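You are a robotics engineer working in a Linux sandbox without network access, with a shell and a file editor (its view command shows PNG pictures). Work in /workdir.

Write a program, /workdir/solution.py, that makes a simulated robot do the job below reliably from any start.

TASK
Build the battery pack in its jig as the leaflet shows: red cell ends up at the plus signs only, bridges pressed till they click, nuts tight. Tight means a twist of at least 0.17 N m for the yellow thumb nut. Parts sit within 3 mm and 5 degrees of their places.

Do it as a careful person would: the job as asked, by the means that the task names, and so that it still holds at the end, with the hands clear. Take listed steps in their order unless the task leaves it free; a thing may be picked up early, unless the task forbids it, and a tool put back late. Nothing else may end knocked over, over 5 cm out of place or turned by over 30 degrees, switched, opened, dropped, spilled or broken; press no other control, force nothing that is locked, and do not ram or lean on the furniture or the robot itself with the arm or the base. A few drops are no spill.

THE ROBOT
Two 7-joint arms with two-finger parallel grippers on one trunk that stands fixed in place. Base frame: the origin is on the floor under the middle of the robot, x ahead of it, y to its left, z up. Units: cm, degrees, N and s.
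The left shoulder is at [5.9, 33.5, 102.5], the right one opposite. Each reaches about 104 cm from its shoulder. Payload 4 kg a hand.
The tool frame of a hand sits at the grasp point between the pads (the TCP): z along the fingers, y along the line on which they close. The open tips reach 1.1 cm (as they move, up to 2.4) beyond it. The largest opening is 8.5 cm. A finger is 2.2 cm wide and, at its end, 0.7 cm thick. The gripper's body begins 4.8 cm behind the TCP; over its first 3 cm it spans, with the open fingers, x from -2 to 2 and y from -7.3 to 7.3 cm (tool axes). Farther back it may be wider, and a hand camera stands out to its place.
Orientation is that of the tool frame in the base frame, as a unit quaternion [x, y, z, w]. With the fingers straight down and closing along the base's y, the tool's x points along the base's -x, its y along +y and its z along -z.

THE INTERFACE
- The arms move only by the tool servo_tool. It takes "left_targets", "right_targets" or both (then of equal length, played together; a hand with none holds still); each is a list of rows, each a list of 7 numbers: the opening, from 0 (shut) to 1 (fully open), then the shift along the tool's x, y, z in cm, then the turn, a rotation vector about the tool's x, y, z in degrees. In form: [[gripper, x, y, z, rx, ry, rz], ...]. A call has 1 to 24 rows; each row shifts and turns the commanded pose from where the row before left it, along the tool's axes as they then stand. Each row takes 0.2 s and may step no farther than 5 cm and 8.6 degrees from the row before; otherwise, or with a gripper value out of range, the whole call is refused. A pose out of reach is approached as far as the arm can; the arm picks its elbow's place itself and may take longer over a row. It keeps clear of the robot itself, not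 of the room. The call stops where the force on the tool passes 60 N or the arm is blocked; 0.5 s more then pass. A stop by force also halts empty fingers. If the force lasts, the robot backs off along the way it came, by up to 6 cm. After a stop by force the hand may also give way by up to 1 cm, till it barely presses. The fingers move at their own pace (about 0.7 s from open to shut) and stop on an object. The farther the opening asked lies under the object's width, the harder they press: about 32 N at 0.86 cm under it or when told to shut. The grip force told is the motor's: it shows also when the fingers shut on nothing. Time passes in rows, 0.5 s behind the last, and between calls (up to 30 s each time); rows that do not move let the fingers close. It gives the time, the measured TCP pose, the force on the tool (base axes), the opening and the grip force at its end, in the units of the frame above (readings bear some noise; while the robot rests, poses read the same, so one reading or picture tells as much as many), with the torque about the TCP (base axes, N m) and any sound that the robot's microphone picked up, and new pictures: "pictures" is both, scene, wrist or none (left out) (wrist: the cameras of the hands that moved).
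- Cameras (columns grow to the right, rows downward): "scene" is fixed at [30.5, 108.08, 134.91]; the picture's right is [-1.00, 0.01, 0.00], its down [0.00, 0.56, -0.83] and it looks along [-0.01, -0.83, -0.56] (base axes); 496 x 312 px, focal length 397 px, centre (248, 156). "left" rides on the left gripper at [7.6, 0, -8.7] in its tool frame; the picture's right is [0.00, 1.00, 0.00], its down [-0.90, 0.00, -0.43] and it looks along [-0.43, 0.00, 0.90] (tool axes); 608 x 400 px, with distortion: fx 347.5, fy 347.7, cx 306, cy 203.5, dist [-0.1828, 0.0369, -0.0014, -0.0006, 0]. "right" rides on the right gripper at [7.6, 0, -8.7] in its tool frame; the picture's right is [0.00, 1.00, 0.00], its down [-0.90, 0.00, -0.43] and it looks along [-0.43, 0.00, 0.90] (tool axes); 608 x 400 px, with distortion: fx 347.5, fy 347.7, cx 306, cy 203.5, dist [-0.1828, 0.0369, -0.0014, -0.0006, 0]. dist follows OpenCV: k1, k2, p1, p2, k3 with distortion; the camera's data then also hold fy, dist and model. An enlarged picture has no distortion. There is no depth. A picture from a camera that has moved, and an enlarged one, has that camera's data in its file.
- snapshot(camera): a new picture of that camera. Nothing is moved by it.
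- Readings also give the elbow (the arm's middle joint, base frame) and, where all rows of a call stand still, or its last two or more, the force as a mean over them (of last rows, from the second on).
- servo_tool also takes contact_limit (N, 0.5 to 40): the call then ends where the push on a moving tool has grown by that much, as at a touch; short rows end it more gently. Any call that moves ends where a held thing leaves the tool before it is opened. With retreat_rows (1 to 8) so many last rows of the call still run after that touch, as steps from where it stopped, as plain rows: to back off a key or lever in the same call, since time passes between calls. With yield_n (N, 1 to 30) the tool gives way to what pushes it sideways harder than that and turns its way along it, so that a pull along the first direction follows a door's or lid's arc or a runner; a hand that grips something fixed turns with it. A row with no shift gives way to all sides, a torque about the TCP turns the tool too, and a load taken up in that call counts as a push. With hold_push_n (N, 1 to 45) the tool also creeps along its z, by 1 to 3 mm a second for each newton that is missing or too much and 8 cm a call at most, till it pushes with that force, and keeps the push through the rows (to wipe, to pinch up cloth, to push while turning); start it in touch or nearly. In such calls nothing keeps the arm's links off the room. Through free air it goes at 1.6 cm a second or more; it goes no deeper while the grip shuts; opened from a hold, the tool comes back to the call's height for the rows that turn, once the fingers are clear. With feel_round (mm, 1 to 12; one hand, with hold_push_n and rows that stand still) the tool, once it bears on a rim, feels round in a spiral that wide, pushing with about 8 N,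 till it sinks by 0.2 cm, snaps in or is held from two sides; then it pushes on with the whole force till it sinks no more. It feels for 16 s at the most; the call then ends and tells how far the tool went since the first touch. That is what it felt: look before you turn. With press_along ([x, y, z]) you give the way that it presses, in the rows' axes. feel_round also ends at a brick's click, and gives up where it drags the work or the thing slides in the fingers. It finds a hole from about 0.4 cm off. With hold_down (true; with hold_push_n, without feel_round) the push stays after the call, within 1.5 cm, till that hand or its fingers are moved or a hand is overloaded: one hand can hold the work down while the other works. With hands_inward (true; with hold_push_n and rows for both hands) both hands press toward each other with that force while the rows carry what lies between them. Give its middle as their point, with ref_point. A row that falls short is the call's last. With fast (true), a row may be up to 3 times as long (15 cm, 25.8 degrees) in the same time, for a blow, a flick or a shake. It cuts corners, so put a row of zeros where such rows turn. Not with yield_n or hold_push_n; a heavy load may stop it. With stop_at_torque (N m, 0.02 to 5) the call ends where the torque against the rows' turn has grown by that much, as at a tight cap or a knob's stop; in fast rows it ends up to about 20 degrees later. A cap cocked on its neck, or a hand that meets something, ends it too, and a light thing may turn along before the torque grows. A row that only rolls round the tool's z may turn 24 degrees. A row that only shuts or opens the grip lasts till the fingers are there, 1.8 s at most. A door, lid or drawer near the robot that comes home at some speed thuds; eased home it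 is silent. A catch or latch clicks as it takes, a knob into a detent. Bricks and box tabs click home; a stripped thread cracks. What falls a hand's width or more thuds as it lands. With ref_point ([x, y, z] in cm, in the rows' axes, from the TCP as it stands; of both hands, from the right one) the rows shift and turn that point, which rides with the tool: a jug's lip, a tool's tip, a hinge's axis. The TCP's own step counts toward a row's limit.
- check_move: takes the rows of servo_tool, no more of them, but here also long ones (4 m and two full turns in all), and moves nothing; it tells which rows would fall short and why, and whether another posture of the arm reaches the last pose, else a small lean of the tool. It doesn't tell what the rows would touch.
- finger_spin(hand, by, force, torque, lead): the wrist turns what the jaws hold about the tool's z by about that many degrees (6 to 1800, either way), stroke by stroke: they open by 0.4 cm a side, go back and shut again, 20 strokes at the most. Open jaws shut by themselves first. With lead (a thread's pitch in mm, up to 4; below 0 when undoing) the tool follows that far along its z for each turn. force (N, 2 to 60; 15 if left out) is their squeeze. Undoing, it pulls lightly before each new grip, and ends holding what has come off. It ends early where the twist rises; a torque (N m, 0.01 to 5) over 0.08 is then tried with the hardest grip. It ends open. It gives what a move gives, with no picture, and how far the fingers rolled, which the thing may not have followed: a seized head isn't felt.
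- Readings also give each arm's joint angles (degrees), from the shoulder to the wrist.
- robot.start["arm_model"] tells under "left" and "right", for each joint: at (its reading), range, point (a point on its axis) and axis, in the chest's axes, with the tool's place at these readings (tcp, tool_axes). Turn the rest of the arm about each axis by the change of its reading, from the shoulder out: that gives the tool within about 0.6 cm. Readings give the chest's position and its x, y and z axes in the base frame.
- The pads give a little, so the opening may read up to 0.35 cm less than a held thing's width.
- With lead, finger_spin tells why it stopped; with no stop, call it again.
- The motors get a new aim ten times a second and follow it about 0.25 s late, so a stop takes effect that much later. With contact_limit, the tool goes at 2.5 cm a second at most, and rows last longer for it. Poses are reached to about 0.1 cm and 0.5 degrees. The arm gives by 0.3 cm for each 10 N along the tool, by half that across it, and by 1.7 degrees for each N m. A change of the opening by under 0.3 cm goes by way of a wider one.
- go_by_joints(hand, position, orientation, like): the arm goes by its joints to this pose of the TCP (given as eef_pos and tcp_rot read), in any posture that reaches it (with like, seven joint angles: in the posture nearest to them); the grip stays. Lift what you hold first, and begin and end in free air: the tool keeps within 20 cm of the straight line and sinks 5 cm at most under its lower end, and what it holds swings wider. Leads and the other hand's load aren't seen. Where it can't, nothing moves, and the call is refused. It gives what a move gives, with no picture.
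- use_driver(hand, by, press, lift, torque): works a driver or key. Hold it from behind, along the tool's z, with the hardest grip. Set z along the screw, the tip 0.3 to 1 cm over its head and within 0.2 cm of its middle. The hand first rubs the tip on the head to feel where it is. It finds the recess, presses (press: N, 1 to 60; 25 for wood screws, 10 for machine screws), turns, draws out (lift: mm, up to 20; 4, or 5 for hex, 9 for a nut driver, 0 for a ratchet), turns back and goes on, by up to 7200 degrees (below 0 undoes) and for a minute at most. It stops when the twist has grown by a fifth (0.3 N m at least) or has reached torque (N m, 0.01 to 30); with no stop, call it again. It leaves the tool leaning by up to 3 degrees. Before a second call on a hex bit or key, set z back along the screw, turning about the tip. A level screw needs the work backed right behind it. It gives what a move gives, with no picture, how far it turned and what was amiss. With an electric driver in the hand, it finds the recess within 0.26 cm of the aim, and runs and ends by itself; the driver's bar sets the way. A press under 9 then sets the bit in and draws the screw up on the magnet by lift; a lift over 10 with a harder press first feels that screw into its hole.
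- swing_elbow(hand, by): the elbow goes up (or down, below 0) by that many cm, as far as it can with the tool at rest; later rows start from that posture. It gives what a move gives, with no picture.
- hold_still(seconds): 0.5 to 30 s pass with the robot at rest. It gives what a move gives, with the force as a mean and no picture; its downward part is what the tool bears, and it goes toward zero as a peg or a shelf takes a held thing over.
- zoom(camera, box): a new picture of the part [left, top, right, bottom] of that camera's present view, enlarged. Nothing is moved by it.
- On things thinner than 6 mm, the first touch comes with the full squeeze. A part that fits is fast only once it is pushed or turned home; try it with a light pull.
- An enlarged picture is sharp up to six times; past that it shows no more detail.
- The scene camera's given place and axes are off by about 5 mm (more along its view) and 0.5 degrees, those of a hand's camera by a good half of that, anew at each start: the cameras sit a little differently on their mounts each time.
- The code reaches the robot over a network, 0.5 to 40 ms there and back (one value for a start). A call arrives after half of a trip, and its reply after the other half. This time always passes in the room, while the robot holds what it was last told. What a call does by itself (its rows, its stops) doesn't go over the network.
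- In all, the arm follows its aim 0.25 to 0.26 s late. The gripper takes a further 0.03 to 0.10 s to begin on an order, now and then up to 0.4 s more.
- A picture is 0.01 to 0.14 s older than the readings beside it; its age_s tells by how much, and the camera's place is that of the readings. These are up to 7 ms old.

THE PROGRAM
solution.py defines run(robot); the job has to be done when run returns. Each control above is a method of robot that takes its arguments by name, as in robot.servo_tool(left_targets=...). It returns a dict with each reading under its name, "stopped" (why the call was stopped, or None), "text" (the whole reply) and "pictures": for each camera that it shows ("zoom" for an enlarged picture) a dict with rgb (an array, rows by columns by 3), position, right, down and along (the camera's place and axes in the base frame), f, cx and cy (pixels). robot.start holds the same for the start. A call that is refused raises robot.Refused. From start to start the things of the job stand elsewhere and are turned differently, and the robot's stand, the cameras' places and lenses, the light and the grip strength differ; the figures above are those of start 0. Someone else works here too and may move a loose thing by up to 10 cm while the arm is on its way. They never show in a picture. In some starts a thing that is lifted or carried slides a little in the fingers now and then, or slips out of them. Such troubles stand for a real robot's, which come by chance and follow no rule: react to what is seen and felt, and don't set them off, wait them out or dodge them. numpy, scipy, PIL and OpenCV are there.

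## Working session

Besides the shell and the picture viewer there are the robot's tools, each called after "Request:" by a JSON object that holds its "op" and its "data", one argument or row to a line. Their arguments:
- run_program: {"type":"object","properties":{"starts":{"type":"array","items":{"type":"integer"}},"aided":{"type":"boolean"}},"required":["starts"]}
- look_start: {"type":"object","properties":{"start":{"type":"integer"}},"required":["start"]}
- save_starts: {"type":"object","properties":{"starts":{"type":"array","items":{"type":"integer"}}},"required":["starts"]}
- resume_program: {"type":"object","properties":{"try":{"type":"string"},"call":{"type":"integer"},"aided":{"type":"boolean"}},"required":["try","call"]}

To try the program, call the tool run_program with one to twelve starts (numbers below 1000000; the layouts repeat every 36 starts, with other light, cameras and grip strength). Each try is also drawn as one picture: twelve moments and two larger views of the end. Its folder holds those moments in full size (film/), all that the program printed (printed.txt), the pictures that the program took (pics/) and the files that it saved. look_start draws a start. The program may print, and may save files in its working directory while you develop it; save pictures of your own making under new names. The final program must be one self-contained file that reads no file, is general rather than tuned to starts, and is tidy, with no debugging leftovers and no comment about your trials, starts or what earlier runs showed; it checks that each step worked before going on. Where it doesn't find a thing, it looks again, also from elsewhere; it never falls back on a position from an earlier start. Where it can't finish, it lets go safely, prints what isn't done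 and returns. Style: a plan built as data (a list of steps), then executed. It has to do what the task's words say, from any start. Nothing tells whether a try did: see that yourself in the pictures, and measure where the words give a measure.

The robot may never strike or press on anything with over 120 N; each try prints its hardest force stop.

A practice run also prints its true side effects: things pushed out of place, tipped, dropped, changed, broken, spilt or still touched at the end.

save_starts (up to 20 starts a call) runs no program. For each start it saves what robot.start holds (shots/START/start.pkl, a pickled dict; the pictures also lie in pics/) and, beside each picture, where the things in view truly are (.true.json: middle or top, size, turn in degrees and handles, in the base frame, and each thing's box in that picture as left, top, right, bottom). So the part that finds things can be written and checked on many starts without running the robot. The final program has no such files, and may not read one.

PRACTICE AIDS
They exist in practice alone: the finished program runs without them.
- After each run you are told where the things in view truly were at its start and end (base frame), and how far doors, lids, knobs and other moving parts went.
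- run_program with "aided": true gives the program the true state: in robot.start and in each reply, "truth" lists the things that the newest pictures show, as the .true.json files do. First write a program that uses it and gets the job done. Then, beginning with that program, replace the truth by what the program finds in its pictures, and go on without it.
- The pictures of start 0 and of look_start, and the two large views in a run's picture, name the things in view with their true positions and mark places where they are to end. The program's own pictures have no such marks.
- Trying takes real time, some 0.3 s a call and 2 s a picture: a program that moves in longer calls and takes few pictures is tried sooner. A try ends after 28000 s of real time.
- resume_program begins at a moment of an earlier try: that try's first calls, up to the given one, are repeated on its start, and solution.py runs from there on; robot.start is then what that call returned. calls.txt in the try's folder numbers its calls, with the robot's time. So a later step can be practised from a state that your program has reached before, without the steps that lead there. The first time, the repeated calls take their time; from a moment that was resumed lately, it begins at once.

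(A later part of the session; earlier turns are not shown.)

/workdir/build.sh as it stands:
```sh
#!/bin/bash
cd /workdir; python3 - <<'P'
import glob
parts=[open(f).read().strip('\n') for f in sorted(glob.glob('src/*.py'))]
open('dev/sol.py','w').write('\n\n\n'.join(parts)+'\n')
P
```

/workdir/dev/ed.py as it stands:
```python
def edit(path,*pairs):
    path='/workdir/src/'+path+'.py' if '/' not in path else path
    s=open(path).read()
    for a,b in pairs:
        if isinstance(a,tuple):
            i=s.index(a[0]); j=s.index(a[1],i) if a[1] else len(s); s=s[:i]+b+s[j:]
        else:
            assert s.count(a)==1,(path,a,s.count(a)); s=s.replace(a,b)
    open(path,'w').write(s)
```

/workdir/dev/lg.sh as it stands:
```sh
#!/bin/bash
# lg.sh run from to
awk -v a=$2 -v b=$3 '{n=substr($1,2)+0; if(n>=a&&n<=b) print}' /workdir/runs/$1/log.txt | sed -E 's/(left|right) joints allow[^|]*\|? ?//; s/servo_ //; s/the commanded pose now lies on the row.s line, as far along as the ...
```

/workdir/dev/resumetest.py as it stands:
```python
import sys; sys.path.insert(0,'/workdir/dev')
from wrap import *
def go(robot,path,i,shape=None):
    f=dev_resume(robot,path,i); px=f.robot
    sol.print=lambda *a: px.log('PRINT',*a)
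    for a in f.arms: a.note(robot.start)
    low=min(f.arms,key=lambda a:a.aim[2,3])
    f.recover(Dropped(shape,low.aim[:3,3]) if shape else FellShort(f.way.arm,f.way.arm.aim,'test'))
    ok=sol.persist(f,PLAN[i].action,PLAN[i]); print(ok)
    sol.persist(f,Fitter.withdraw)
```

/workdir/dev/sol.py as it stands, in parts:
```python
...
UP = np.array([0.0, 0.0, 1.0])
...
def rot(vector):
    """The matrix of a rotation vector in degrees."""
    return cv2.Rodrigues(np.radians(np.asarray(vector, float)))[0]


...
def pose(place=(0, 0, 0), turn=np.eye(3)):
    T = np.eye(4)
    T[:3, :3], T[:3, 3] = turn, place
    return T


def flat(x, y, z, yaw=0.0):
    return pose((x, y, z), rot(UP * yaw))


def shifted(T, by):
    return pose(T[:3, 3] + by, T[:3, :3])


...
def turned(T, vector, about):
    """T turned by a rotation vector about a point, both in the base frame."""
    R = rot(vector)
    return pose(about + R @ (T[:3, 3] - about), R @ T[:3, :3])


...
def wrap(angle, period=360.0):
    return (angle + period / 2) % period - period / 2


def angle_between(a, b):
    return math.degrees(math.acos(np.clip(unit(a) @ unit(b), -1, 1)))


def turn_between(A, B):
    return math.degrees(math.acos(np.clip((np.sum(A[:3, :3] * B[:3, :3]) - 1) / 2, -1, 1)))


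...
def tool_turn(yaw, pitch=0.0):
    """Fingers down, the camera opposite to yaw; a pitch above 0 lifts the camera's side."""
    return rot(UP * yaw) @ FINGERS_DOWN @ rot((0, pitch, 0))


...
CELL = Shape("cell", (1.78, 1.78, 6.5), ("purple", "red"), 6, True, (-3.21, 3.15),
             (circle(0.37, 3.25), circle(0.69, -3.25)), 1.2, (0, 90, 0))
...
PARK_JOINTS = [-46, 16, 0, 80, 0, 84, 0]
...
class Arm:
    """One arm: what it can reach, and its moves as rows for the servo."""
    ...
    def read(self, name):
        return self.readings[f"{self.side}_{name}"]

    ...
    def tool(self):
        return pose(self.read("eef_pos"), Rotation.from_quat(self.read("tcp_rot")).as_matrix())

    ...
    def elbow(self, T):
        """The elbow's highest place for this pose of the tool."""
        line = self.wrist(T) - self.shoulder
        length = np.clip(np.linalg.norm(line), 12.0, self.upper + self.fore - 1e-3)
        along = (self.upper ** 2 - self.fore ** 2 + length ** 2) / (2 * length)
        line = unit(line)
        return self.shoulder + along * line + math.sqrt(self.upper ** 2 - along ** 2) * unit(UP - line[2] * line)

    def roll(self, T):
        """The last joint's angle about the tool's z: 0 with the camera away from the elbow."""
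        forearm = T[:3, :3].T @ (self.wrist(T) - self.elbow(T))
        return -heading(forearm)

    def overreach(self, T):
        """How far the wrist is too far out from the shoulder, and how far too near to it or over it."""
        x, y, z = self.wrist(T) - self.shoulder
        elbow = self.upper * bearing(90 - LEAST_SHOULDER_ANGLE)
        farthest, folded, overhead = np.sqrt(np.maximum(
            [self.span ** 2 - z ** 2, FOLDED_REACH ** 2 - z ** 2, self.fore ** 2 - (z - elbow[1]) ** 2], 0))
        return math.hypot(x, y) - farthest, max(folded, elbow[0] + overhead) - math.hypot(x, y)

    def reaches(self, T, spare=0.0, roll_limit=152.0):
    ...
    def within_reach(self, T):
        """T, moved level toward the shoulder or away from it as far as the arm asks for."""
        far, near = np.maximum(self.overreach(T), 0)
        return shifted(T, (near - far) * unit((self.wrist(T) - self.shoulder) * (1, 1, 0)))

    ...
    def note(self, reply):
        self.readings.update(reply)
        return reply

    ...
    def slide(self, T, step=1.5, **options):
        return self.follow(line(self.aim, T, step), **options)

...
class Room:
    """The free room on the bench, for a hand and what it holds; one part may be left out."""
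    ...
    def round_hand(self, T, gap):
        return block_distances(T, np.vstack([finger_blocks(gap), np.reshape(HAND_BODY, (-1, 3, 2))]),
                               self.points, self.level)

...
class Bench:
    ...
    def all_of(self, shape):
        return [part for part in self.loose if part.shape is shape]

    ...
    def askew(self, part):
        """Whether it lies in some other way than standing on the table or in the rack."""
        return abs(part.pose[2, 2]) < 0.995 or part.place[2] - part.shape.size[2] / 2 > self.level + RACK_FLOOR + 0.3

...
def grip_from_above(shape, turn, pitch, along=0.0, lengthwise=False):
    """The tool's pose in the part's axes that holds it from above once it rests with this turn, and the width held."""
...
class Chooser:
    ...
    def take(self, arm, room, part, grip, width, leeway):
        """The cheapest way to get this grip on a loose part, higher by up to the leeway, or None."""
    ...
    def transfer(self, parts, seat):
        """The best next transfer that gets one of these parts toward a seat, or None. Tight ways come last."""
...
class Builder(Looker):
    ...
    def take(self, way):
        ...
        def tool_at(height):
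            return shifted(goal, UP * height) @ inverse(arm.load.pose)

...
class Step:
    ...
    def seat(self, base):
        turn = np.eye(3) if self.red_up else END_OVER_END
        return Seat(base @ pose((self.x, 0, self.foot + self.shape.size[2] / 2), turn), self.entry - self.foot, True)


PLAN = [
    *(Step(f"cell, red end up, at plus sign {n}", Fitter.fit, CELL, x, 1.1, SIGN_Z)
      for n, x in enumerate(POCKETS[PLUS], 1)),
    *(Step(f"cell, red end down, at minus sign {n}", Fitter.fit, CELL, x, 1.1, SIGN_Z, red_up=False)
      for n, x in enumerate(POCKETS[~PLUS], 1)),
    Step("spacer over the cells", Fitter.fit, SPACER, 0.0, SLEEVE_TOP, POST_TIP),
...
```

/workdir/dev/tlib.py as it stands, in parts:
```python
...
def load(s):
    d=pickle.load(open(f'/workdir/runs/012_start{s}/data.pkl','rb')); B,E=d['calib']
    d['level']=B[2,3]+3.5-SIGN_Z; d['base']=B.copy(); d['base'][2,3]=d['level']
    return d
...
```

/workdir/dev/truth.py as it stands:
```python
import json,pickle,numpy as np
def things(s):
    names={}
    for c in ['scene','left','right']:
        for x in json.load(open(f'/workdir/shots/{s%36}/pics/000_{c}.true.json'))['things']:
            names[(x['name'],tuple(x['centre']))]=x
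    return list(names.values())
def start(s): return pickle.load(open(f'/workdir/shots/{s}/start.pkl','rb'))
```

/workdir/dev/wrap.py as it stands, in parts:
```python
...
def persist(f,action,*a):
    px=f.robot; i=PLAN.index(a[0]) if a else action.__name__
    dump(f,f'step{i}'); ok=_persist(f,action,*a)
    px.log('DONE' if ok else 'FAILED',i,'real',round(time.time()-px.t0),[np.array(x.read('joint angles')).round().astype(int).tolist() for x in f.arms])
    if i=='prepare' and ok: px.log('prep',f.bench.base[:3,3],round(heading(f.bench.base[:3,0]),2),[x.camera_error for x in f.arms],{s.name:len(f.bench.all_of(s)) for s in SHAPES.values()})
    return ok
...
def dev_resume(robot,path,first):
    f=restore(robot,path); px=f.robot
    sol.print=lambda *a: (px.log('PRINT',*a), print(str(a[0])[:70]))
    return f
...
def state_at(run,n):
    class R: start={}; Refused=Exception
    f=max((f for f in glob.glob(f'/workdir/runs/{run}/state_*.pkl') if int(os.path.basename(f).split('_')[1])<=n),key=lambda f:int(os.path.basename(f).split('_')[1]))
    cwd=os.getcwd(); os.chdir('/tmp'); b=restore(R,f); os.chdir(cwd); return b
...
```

Request:
{"op": "resume_program", "data": {
  "try": "027_start123",
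  "call": 229,
  "aided": true
}}

```text
start 123: the program ran to its end; ended at 439 s after 38 calls; force stops 0; side effects: none; picture: runs/030_start123/film.png
truly, at the start (base frame, cm): purple cell middle [35.3, 15.4, 77.2], turned -36.0 degrees; purple cell middle [37.5, 9.0, 77.8], turned -90.0 degrees; purple cell middle [42.9, -0.9, 77.4], turned 40.0 degrees; purple cell middle [37.5, 3.4, 77.8], turned -90.0 degrees; purple cell middle [43.6, -9.8, 77.4], turned 32.0 degrees; purple cell middle [37.5, 0.6, 77.8], turned -90.0 degrees; cell spacer middle [29.0, 0.4, 74.7], turned 100.0 degrees; pack hood middle [36.7, -24.6, 75.1], turned 70.0 degrees; link bridge middle [57.8, 3.5, 74.9], turned -91.0 degrees; link bridge middle [51.8, 10.3, 74.9], turned 158.0 degrees; link bridge middle [58.8, 16.7, 74.7], turned -18.0 degrees; yellow thumb nut middle [51.5, -27.6, 74.9], turned -21.0 degrees; yellow thumb nut middle [57.3, -17.7, 74.9], turned -145.0 degrees; pack base middle [50.5, -13.5, 79.9], turned -90.0 degrees; leaflet middle [72.9, -16.7, 87.5], turned -84.0 degrees; amplifier board middle [59.9, 40.5, 77.3], turned -90.0 degrees
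truly, at the end (base frame, cm): purple cell middle [50.5, -16.9, 78.5], turned -81.0 degrees; purple cell middle [37.5, 9.0, 77.8], turned -90.0 degrees; purple cell middle [50.5, -12.3, 78.5], turned 25.0 degrees; purple cell middle [50.4, -14.6, 78.5], turned 11.0 degrees; purple cell middle [50.5, -7.8, 78.5], turned -178.0 degrees; purple cell middle [50.5, -10.1, 78.5], turned -90.0 degrees; cell spacer middle [29.0, 0.4, 74.7], turned 100.0 degrees; pack hood middle [36.7, -24.6, 75.1], turned 70.0 degrees; link bridge middle [57.8, 3.5, 74.9], turned -91.0 degrees; link bridge middle [51.8, 10.3, 74.9], turned 158.0 degrees; link bridge middle [58.8, 16.7, 74.7], turned -18.0 degrees; yellow thumb nut middle [51.5, -27.6, 74.9], turned -21.0 degrees; yellow thumb nut middle [57.3, -17.7, 74.9], turned -145.0 degrees; speaker shell middle [57.5, 72.0, 76.6], turned -90.0 degrees; blue speaker cell middle [57.9, 50.5, 75.7], turned -90.0 degrees
True
```

```bash
cd /workdir; cat > solution.py <<'P'
import sys; sys.path.insert(0,'/workdir/dev')
from resumetest import *
def run(robot):
    f=dev_resume(robot,'/workdir/runs/027_start115/state_477_trouble.pkl',9); a=f.arms[1]; a.note(robot.start)
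    def jump(tag,T,like=None):
        try:
            k=dict(like=like) if like else {}
            a.note(robot.go_by_joints(hand=a.side,position=T[:3,3].tolist(),orientation=Rotation.from_matrix(T[:3,:3]).as_quat().tolist(),**k)); a.aim=a.tool
            print(tag,'ok',np.round(a.read('joint angles')).astype(int),a.tool[:3,3],a.readings['t']); return True
        except robot.Refused as e: print(tag,'refused',e)
    wrist=np.array([39,33.5,137])
    for pitch in (65,):
        R=tool_turn(180,pitch); S=pose(wrist+a.hand*R[:,2],R); print(S[:3,3],S[:3,2],a.roll(S),angle_between(wrist-a.elbow(S),S[:3,2]))
        if not jump('stretched like',S,[0,16,0,80,0,20,0]):
            jump('stretched any',S); jump('stretched like',S,[0,16,0,80,0,20,0])
    if not jump('park like',a.park,PARK_JOINTS):
        jump('park any',a.park); jump('park like',a.park,PARK_JOINTS)
P
```

```text
(no output)
```

Request:
{"op": "resume_program", "data": {
  "try": "027_start115",
  "call": 477,
  "aided": true
}}

```text
start 115: the program ran to its end; ended at 780 s after 6 calls; force stops 0; side effects: pack link2 is still touched; picture: runs/031_start115/film.png
truly, at the start (base frame, cm): purple cell middle [40.6, 19.9, 77.4], turned 85.0 degrees; purple cell middle [47.5, 19.0, 77.8], turned -90.0 degrees; purple cell middle [51.4, -2.3, 77.4], turned -149.0 degrees; purple cell middle [47.5, 13.4, 77.8], turned -90.0 degrees; purple cell middle [43.0, -0.2, 77.4], turned -144.0 degrees; purple cell middle [47.5, 10.6, 77.8], turned -90.0 degrees; cell spacer middle [42.4, -20.1, 74.7], turned -95.0 degrees; pack hood middle [58.6, -26.3, 75.1], turned 8.0 degrees; link bridge middle [60.1, 17.3, 74.9], turned 177.0 degrees; link bridge middle [68.2, 23.1, 74.9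], turned 20.0 degrees; link bridge middle [63.9, 11.2, 74.9], turned -131.0 degrees; yellow thumb nut middle [59.2, -17.3, 74.9], turned -80.0 degrees; yellow thumb nut middle [65.5, -17.3, 74.9], turned 84.0 degrees; pack base middle [60.5, -3.5, 79.9], turned -90.0 degrees; leaflet middle [83.1, -8.6, 87.5], turned -99.0 degrees
truly, at the end (base frame, cm): purple cell middle [60.5, -7.0, 78.6], turned 55.0 degrees; purple cell middle [60.6, -0.1, 78.5], turned 101.0 degrees; purple cell middle [60.6, 2.2, 78.5], turned 1.0 degrees; purple cell middle [60.5, -9.3, 78.5], turned -105.0 degrees; purple cell middle [60.5, -2.4, 78.5], turned 159.0 degrees; purple cell middle [60.5, -4.7, 78.5], turned -31.0 degrees; pack hood middle [58.6, -26.3, 75.1], turned 8.0 degrees; link bridge middle [35.0, 64.0, 105.8], turned -135.0 degrees; yellow thumb nut middle [59.2, -17.3, 74.9], turned -80.0 degrees; yellow thumb nut middle [65.5, -17.3, 74.9], turned 84.0 degrees
[ 67.05  33.5  123.92] [ 0.91 -0.   -0.42] 4.396427909119812 11.23826085558347
stretched like refused it found no way there; nothing moved
stretched any ok [ -48   58 -123   99  -71  -81  119] [ 67.04  33.5  123.92] 775.5
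stretched like refused it found no way there; nothing moved
park like refused it found no way there; nothing moved
park any ok [ -90   33  -76   80 -148  -91  152] [ 35.02  64.04 108.07] 780.1
park like refused it found no way there; nothing moved
```

```bash
cd /workdir; python3 - <<'P'
import sys; sys.path.insert(0,'dev')
from ed import edit
edit('30_arm',
('''        model = robot.start["arm_model"][side]
        chest = pose(''','''        self.model = model = robot.start["arm_model"][side]
        self.chest = chest = pose('''),
(('    def unwind(self):','    def keep_posture'),
'''    def tool_at(self, angles):
        """The tool's pose at these joint angles."""
        T = pose(self.model["tcp"], np.transpose(self.model["tool_axes"]))
        for joint in reversed(range(len(angles))):
            at, axis, point = (np.array(self.model[name][joint]) for name in ("at", "axis", "point"))
            T = turned(T, axis * (angles[joint] - at), point)
        return self.chest @ T

    def by_joints(self, T, **posture):
        self.note(self.robot.go_by_joints(hand=self.side, position=T[:3, 3].tolist(),
                                          orientation=Rotation.from_matrix(T[:3, :3]).as_quat().tolist(), **posture))
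        self.aim = self.tool

    def unwind(self):
        """Rise, go to the parking place by the joints, and there turn them step by step into the usual posture."""
        self.slide(self.within_reach(shifted(self.aim, UP * max((self.park - self.aim)[2, 3], 0))), 4.0)
        try:
            self.by_joints(self.park, like=PARK_JOINTS)
        except self.robot.Refused:
            self.by_joints(self.park)
            for angles in np.linspace(self.read("joint angles"), PARK_JOINTS, 7)[1:]:
                self.by_joints(self.tool_at(angles), like=angles.tolist())

'''))
P
./build.sh; cat > /tmp/t10.py <<'P'
import sys; sys.path.insert(0,'/workdir/dev')
from wrap import *
class R: start=pickle.load(open('/workdir/shots/7/start.pkl','rb'))
for side in ('left','right'):
    a=Arm(R,side); print(a.tool_at(a.read('joint angles'))[:3]-a.tool[:3]); print(a.tool_at(PARK_JOINTS)[:3,3],turn_between(a.tool_at(PARK_JOINTS),a.park))
    for q0 in ([-90,33,-76,80,-148,-91,152],[0,33,76,80,148,-91,-152],[134,-16,170,80,0,84,0],[-10,60,110,80,-60,100,40]):
        print([a.tool_at(q)[:3,3].round().astype(int).tolist() for q in np.linspace(q0,PARK_JOINTS,7)])
P
python3 /tmp/t10.py
cat > solution.py <<'P'
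import sys; sys.path.insert(0,'/workdir/dev')
from resumetest import *
import wrap
_r=wrap.restore
def restore(robot,path):
    f=_r(robot,path); import truth
    for a in f.arms: a.model=robot.start.get('arm_model',truth.start(7)['arm_model'])[a.side]; a.chest=pose(robot.start["chest position"], np.array(robot.start["chest axes"]).T)
    return f
wrap.restore=restore
def run(robot):
    t=robot.start['t']
    if t>700: go(robot,'/workdir/runs/027_start115/state_477_trouble.pkl',9)
    else: go(robot,'/workdir/runs/027_start116/state_148_trouble.pkl',1,CELL,more=2)
P
python3 - <<'P'
import sys; sys.path.insert(0,'/workdir/dev')
from ed import edit
edit('/workdir/dev/resumetest.py',("shape=None):","shape=None,more=None):"),("print(ok)\n","print(ok)\n    if more: print(sol.persist(f,PLAN[more].action,PLAN[more]))\n"))
P
```

```text
[[ 0.    0.    0.   -0.  ]
 [ 0.   -0.    0.   -0.01]
 [-0.    0.    0.   -0.  ]]
[ 35.86  63.75 108.7 ] 0.0
[[35, 64, 108], [45, 81, 113], [55, 88, 125], [64, 81, 131], [67, 70, 125], [56, 64, 113], [36, 64, 109]]
[[39, 64, 107], [56, 73, 111], [62, 84, 124], [54, 93, 130], [42, 95, 125], [36, 85, 113], [36, 64, 109]]
[[42, 57, 109], [40, 59, 114], [38, 59, 119], [37, 59, 120], [38, 60, 118], [37, 62, 113], [36, 64, 109]]
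[[35, 76, 104], [32, 74, 100], [31, 72, 98], [31, 69, 98], [32, 67, 100], [34, 65, 104], [36, 64, 109]]
[[ 0.   -0.    0.   -0.05]
 [-0.   -0.   -0.    0.05]
 [-0.   -0.    0.    0.01]]
[ 35.85 -63.74 108.69] 0.0
[[35, -64, 108], [45, -81, 113], [55, -88, 125], [64, -81, 131], [67, -70, 125], [56, -64, 113], [36, -64, 109]]
[[39, -64, 107], [56, -73, 111], [62, -84, 124], [54, -93, 130], [42, -95, 125], [36, -85, 113], [36, -64, 109]]
[[42, -57, 109], [40, -59, 114], [38, -59, 119], [37, -59, 120], [38, -60, 118], [37, -62, 113], [36, -64, 109]]
[[35, -76, 104], [32, -74, 100], [31, -72, 98], [31, -69, 98], [32, -67, 100], [34, -65, 104], [36, -64, 109]]
```

Request:
{"op": "resume_program", "data": {
  "try": "027_start115",
  "call": 477,
  "aided": true
}}

```text
start 115: the program ran to its end; ended at 888 s after 75 calls; force stops 0; side effects: none; picture: runs/032_start115/film.png
truly, at the start (base frame, cm): purple cell middle [40.6, 19.9, 77.4], turned 85.0 degrees; purple cell middle [47.5, 19.0, 77.8], turned -90.0 degrees; purple cell middle [51.4, -2.3, 77.4], turned -149.0 degrees; purple cell middle [47.5, 13.4, 77.8], turned -90.0 degrees; purple cell middle [43.0, -0.2, 77.4], turned -144.0 degrees; purple cell middle [47.5, 10.6, 77.8], turned -90.0 degrees; cell spacer middle [42.4, -20.1, 74.7], turned -95.0 degrees; pack hood middle [58.6, -26.3, 75.1], turned 8.0 degrees; link bridge middle [60.1, 17.3, 74.9], turned 177.0 degrees; link bridge middle [68.2, 23.1, 74.9], turned 20.0 degrees; link bridge middle [63.9, 11.2, 74.9], turned -131.0 degrees; yellow thumb nut middle [59.2, -17.3, 74.9], turned -80.0 degrees; yellow thumb nut middle [65.5, -17.3, 74.9], turned 84.0 degrees; pack base middle [60.5, -3.5, 79.9], turned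 -90.0 degrees; leaflet middle [83.1, -8.6, 87.5], turned -99.0 degrees
truly, at the end (base frame, cm): purple cell middle [60.5, -6.9, 78.5], turned 55.0 degrees; purple cell middle [60.6, -0.1, 78.5], turned 101.0 degrees; purple cell middle [60.5, -9.3, 78.5], turned -105.0 degrees; purple cell middle [60.5, -2.4, 78.5], turned 159.0 degrees; purple cell middle [60.5, -4.7, 78.5], turned -31.0 degrees; pack hood middle [58.6, -26.3, 75.1], turned 8.0 degrees; link bridge middle [60.5, -8.2, 82.6], turned 90.0 degrees; yellow thumb nut middle [59.2, -17.3, 74.9], turned -80.0 degrees
True
```

Request:
{"op": "resume_program", "data": {
  "try": "027_start116",
  "call": 148,
  "aided": true
}}

```text
start 116: the program ran to its end; ended at 617 s after 226 calls; force stops 0; side effects: none; picture: runs/033_start116/film.png
truly, at the start (base frame, cm): purple cell middle [67.2, 17.8, 77.4], turned -58.0 degrees; purple cell middle [75.3, 15.2, 77.8], turned -135.0 degrees; purple cell middle [70.1, 4.6, 77.4], turned -7.0 degrees; purple cell middle [71.3, 11.2, 77.8], turned -135.0 degrees; purple cell middle [65.9, -1.5, 77.4], turned 178.0 degrees; purple cell middle [69.4, 9.2, 77.8], turned -135.0 degrees; cell spacer middle [42.7, -10.0, 74.7], turned 29.0 degrees; pack hood middle [50.3, -19.9, 75.1], turned -130.0 degrees; link bridge middle [86.1, 0.4, 74.9], turned -144.0 degrees; link bridge middle [78.9, 0.7, 74.9], turned -28.0 degrees; link bridge middle [98.2, -1.0, 74.9], turned 158.0 degrees; yellow thumb nut middle [63.0, -26.2, 74.9], turned 178.0 degrees; yellow thumb nut middle [59.0, -29.8, 74.9], turned -142.0 degrees; pack base middle [68.6, -9.9, 79.9], turned -135.0 degrees; leaflet middle [84.7, -32.6, 87.5], turned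 -141.0 degrees
truly, at the end (base frame, cm): purple cell middle [69.4, -9.1, 78.5], turned -43.0 degrees; purple cell middle [75.3, 15.2, 77.8], turned -135.0 degrees; purple cell middle [79.6, 0.0, 75.1], turned -29.0 degrees; purple cell middle [71.3, 11.2, 77.8], turned -135.0 degrees; purple cell middle [72.7, -5.9, 78.5], turned -11.0 degrees; purple cell middle [69.4, 9.2, 77.8], turned -135.0 degrees; cell spacer middle [42.7, -10.0, 74.7], turned 29.0 degrees; pack hood middle [50.3, -19.9, 75.1], turned -130.0 degrees; link bridge middle [76.0, -20.0, 74.9], turned -150.0 degrees; link bridge middle [59.9, 0.1, 74.9], turned -59.0 degrees; link bridge middle [98.2, -1.0, 74.9], turned 158.0 degrees; yellow thumb nut middle [63.0, -26.2, 74.9], turned 178.0 degrees; yellow thumb nut middle [59.0, -29.8, 74.9], turned -142.0 degrees
True
False
```

```bash
cd /workdir; grep -c . runs/032_start115/log.txt; grep "TROUBLE\|REFUSED\|swing\|go_by" runs/032_start115/log.txt | cut -c1-110 | head -20; echo; grep "TROUBLE\|REFUSED\|swing\|go_by\|DONE\|FAILED\|take>grip" runs/033_start116/log.txt | cut -c1-130; dev/lg.sh 033_start116 224 250 | cut -c1-160
```

```text
74
[477 0s] TROUBLE the left hand fell short: test
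[479 773s] recover>unwind>by_joints go_by_joints REFUSED it found no way there; nothing moved
[480 779s] recover>unwind>by_joints l go_by_ 0 {'position': [35.0, 64.0, 108.0], 'orientation': [0.92050485345
[481 781s] recover>unwind>by_joints l go_by_ 0 {'position': [51.87082521423497, 74.3618521242078, 109.02186875
[482 784s] recover>unwind>by_joints l go_by_ 0 {'position': [65.09072831205954, 79.4042729450487, 118.39600112
[483 787s] recover>unwind>by_joints l go_by_ 0 {'position': [73.78797266152812, 72.91120900688828, 124.9047315
[484 790s] recover>unwind>by_joints l go_by_ 0 {'position': [73.41328232349477, 63.577192287364504, 119.897229
[485 792s] recover>unwind>by_joints l go_by_ 0 {'position': [59.93846533690488, 61.63698772231437, 110.0799037
[486 794s] recover>unwind>by_joints l go_by_ 0 {'position': [35.89172619720455, 63.72974966925149, 108.6918220
[506 822s] TROUBLE the bridge slipped out of the fingers
[514 840s] recover>hunt>examine>views_round>view_at>travel>keep_posture r swing_ 0 {'by': 30} [55.63, -12.61, 
[527 859s] approach>travel>keep_posture r swing_ 0 {'by': 30} [45.79, -13.58, 88.79] F [0.5, -0.1, -1.2] M [-0

[148 0s] TROUBLE the cell slipped out of the fingers
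[175 302s] take>grip r servo_ 1  [85.43, 0.02, 77.46] F [-0.2, 0.0, 0.6] M [-0.01, 0.02, 0.0] g 2.03 25.5 
[194 342s] take>grip l servo_ 1  [82.35, -1.73, 77.64] F [0.1, 0.0, 1.7] M [0.01, -0.06, -0.02] g 2.05 25.5 
[212 369s] take>grip l servo_ 1  [66.99, 18.01, 81.17] F [-0.3, -0.1, -0.7] M [-0.01, -0.03, -0.03] g 1.78 26.2 
[223 387s] DONE 1 real 125 [[-47, 16, 0, 82, 0, 82, 1], [36, 62, 12, 41, -16, 65, 19]]
[238 409s] TROUBLE no hand can get at the cell
[255 434s] TROUBLE no hand can get at the cell
[267 454s] take>grip l servo_ 1  [79.55, 0.98, 77.22] F [0.3, 0.1, 1.9] M [-0.03, 0.04, -0.03] g 1.83 25.5 
[269 458s] TROUBLE the cell slipped out of the fingers
[302 508s] TROUBLE no hand can get at the cell
[319 533s] TROUBLE no hand can get at the cell
[336 558s] TROUBLE no hand can get at the cell
[353 584s] TROUBLE no hand can get at the cell
[370 609s] FAILED 2 real 310 [[-47, 16, 0, 82, 0, 82, 1], [33, 62, 41, 41, -40, 70, -93]]
[374 617s] DONE withdraw real 317 [[-47, 16, 0, 82, 0, 82, 1], [-12, 19, 50, 83, -14, 85, 16]]
[224 391s] approach>hunt>tour>view_at>travel l 9 [77.83,1.55,99.42] F [-0.1,0.0,0.4] g 8.52 0.0 
[226 392s] approach>hunt>tour>view_at snapshot left pic 16
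[227 396s] approach>hunt>examine>views_round>view_at>travel l 15 [74.18,-0.52,88.6] F [0.1,0.3,0.5] g 8.52 0.0 
[229 397s] approach>hunt>examine>views_round>view_at snapshot left pic 17
[230 400s] approach>hunt>examine>views_round>view_at>travel l 12 [77.15,-0.24,89.71] F [0.0,-0.2,-0.1] g 8.52 0.2 
[232 401s] approach>hunt>examine>views_round>view_at snapshot left pic 18
[233 404s] approach>hunt>examine>views_round>view_at>travel l 10 [78.42,2.92,89.46] F [0.6,0.2,0.5] g 8.52 0.0 
[235 404s] approach>hunt>examine>views_round>view_at snapshot left pic 19
[236 408s] approach>hunt>examine>views_round>view_at>travel l 12 [76.59,5.1,88.71] F [-0.1,-0.2,0.3] g 8.52 0.1 
[238 409s] approach>hunt>examine>views_round>view_at snapshot left pic 20
[238 409s] PRINT Trouble: no hand can get at the cell.
[238 409s] TROUBLE no hand can get at the cell
[239 410s] recover>grip l 1 [76.59,5.1,88.73] F [1.4,-0.9,-0.3] g 8.52 0.0 
[240 411s] recover l 3 [75.93,5.42,94.61] F [-1.1,0.3,-0.4] g 8.52 0.0 
[241 416s] approach>hunt>tour>view_at>travel l 16 [77.64,1.56,99.12] F [-0.3,0.3,-0.1] g 8.52 0.1 
[243 417s] approach>hunt>tour>view_at snapshot left pic 21
[244 421s] approach>hunt>examine>views_round>view_at>travel l 15 [74.38,-0.56,88.78] F [-0.1,0.6,-0.2] g 8.52 0.1 
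[246 422s] approach>hunt>examine>views_round>view_at snapshot left pic 22
[247 425s] approach>hunt>examine>views_round>view_at>travel l 12 [77.18,-0.2,89.81] F [0.2,-0.3,0.5] g 8.52 0.1 
[249 426s] approach>hunt>examine>views_round>view_at snapshot left pic 23
[250 429s] approach>hunt>examine>views_round>view_at>travel l 10 [78.5,3.14,89.58] F [-0.3,0.0,-0.6] g 8.52 0.0 
```

```bash
cd /workdir; python3 - <<'P'
import sys; sys.path.insert(0,'dev')
from ed import edit
edit('60_choose',("sunk = max(room.level + 0.22 - tips, 0)","sunk = max(room.level + (0.08 if self.tight else 0.22) - tips, 0)"))
P
./build.sh; cat > /tmp/t9.py <<'P'
import sys; sys.path.insert(0,'/workdir/dev')
from wrap import *
for n in (238,255,302,319,336,353):
    f=state_at('033_start116',n); b=f.bench; c=f.chooser
    cell=[p for p in b.all_of(CELL) if b.askew(p)][0]
    t=c.transfer([cell],PLAN[2].seat(b.base))
    print(n,cell.place,cell.pose[:3,2],cell.pose[:3,0],t and (t.arm.side,round(t.cost,1),t.take[:3,3],t.take[:3,2],c.tight))
    if not t:
        room=Room(b,cell); a=f.arms[1]
        for pitch in (0,7,-7,14,-14):
          for spin in (-30,-15,15,30):
            T=cell.pose@flat(0,0,0,spin)@grip_from_above(CELL,rot(CELL.side),pitch)[0]; T=shifted(T,UP*0.25)
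            if a.reaches(shifted(T,UP*2.5)) or abs(pitch)<1: print('   ',pitch,spin,a.reaches(T),a.reaches(shifted(T,UP*2.5)),round(a.roll(T)),a.overreach(T)[0].round(1),room.round_hand(T,2.4)[0].min().round(2))
P
python3 /tmp/t9.py 2>&1 | head -50
```

```text
238 [79.88  0.51 75.13] [ 0.48  0.87 -0.02] [-0.01 -0.02 -1.  ] None
    0 -30 True True 104 -8.5 0.63
    0 -15 True True 97 -0.5 0.03
    0 15 False False 95 16.4 3.0
    0 30 False False 95 24.1 3.0
    7 -30 True True 120 -7.8 1.44
    -7 -30 True True 84 -8.8 0.33
    -7 -15 True True 90 -0.8 -0.66
    14 -30 True True 130 -6.7 0.86
    -14 -30 True True 65 -8.6 0.06
    -14 -15 True True 84 -0.8 -1.18
255 [79.88  0.54 75.14] [ 0.48  0.87 -0.03] [-0.01 -0.02 -1.  ] None
    0 -30 True True 105 -8.5 0.65
    0 -15 True True 97 -0.5 0.09
    0 15 False False 95 16.4 3.0
    0 30 False False 96 24.1 3.0
    7 -30 True True 121 -7.8 1.42
    -7 -30 True True 85 -8.8 0.35
    -7 -15 True True 91 -0.8 -0.6
    14 -30 True True 131 -6.7 0.83
    -14 -30 True True 66 -8.6 0.1
    -14 -15 True True 84 -0.8 -1.17
302 [79.66  0.03 75.12] [ 0.49  0.87 -0.01] [-0.   -0.01 -1.  ] None
    0 -30 True True 102 -8.5 0.62
    0 -15 True True 96 -0.5 -0.08
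    0 15 False False 95 16.4 2.64
    0 30 False False 95 24.1 2.75
    7 -30 True True 119 -7.9 1.32
    -7 -30 True True 82 -8.8 0.33
    -7 -15 True True 90 -0.8 -0.68
    14 -30 True True 130 -6.8 1.13
    -14 -30 True True 64 -8.6 -0.15
    -14 -15 True True 83 -0.7 -0.64
319 [79.66  0.01 75.15] [0.48 0.87 0.01] [ 0.01  0.01 -1.  ] None
    0 -30 True True 100 -8.6 0.61
    0 -15 True True 95 -0.6 -0.18
    0 15 False False 94 16.3 2.6
    0 30 False False 94 24.1 2.72
    7 -30 True True 117 -8.0 1.23
    -7 -30 True True 79 -8.8 0.31
    -7 -15 True True 89 -0.8 -0.75
    14 -30 True True 129 -7.0 1.26
    -14 -30 True True 62 -8.5 -0.34
    -14 -15 True True 82 -0.7 -0.44
336 [79.65  0.02 75.12] [ 0.49  0.87 -0.01] [-0.   -0.01 -1.  ] None
    0 -30 True True 102 -8.5 0.62
    0 -15 True True 96 -0.5 -0.07
    0 15 False False 95 16.4 2.63
    0 30 False False 95 24.1 2.73
    7 -30 True True 119 -7.9 1.32
```

```bash
cd /workdir; cp dev/solution_dev.py solution.py; cat solution.py
```

```text
import sys; sys.path.insert(0,'/workdir/dev')
from wrap import dev_run as run
```

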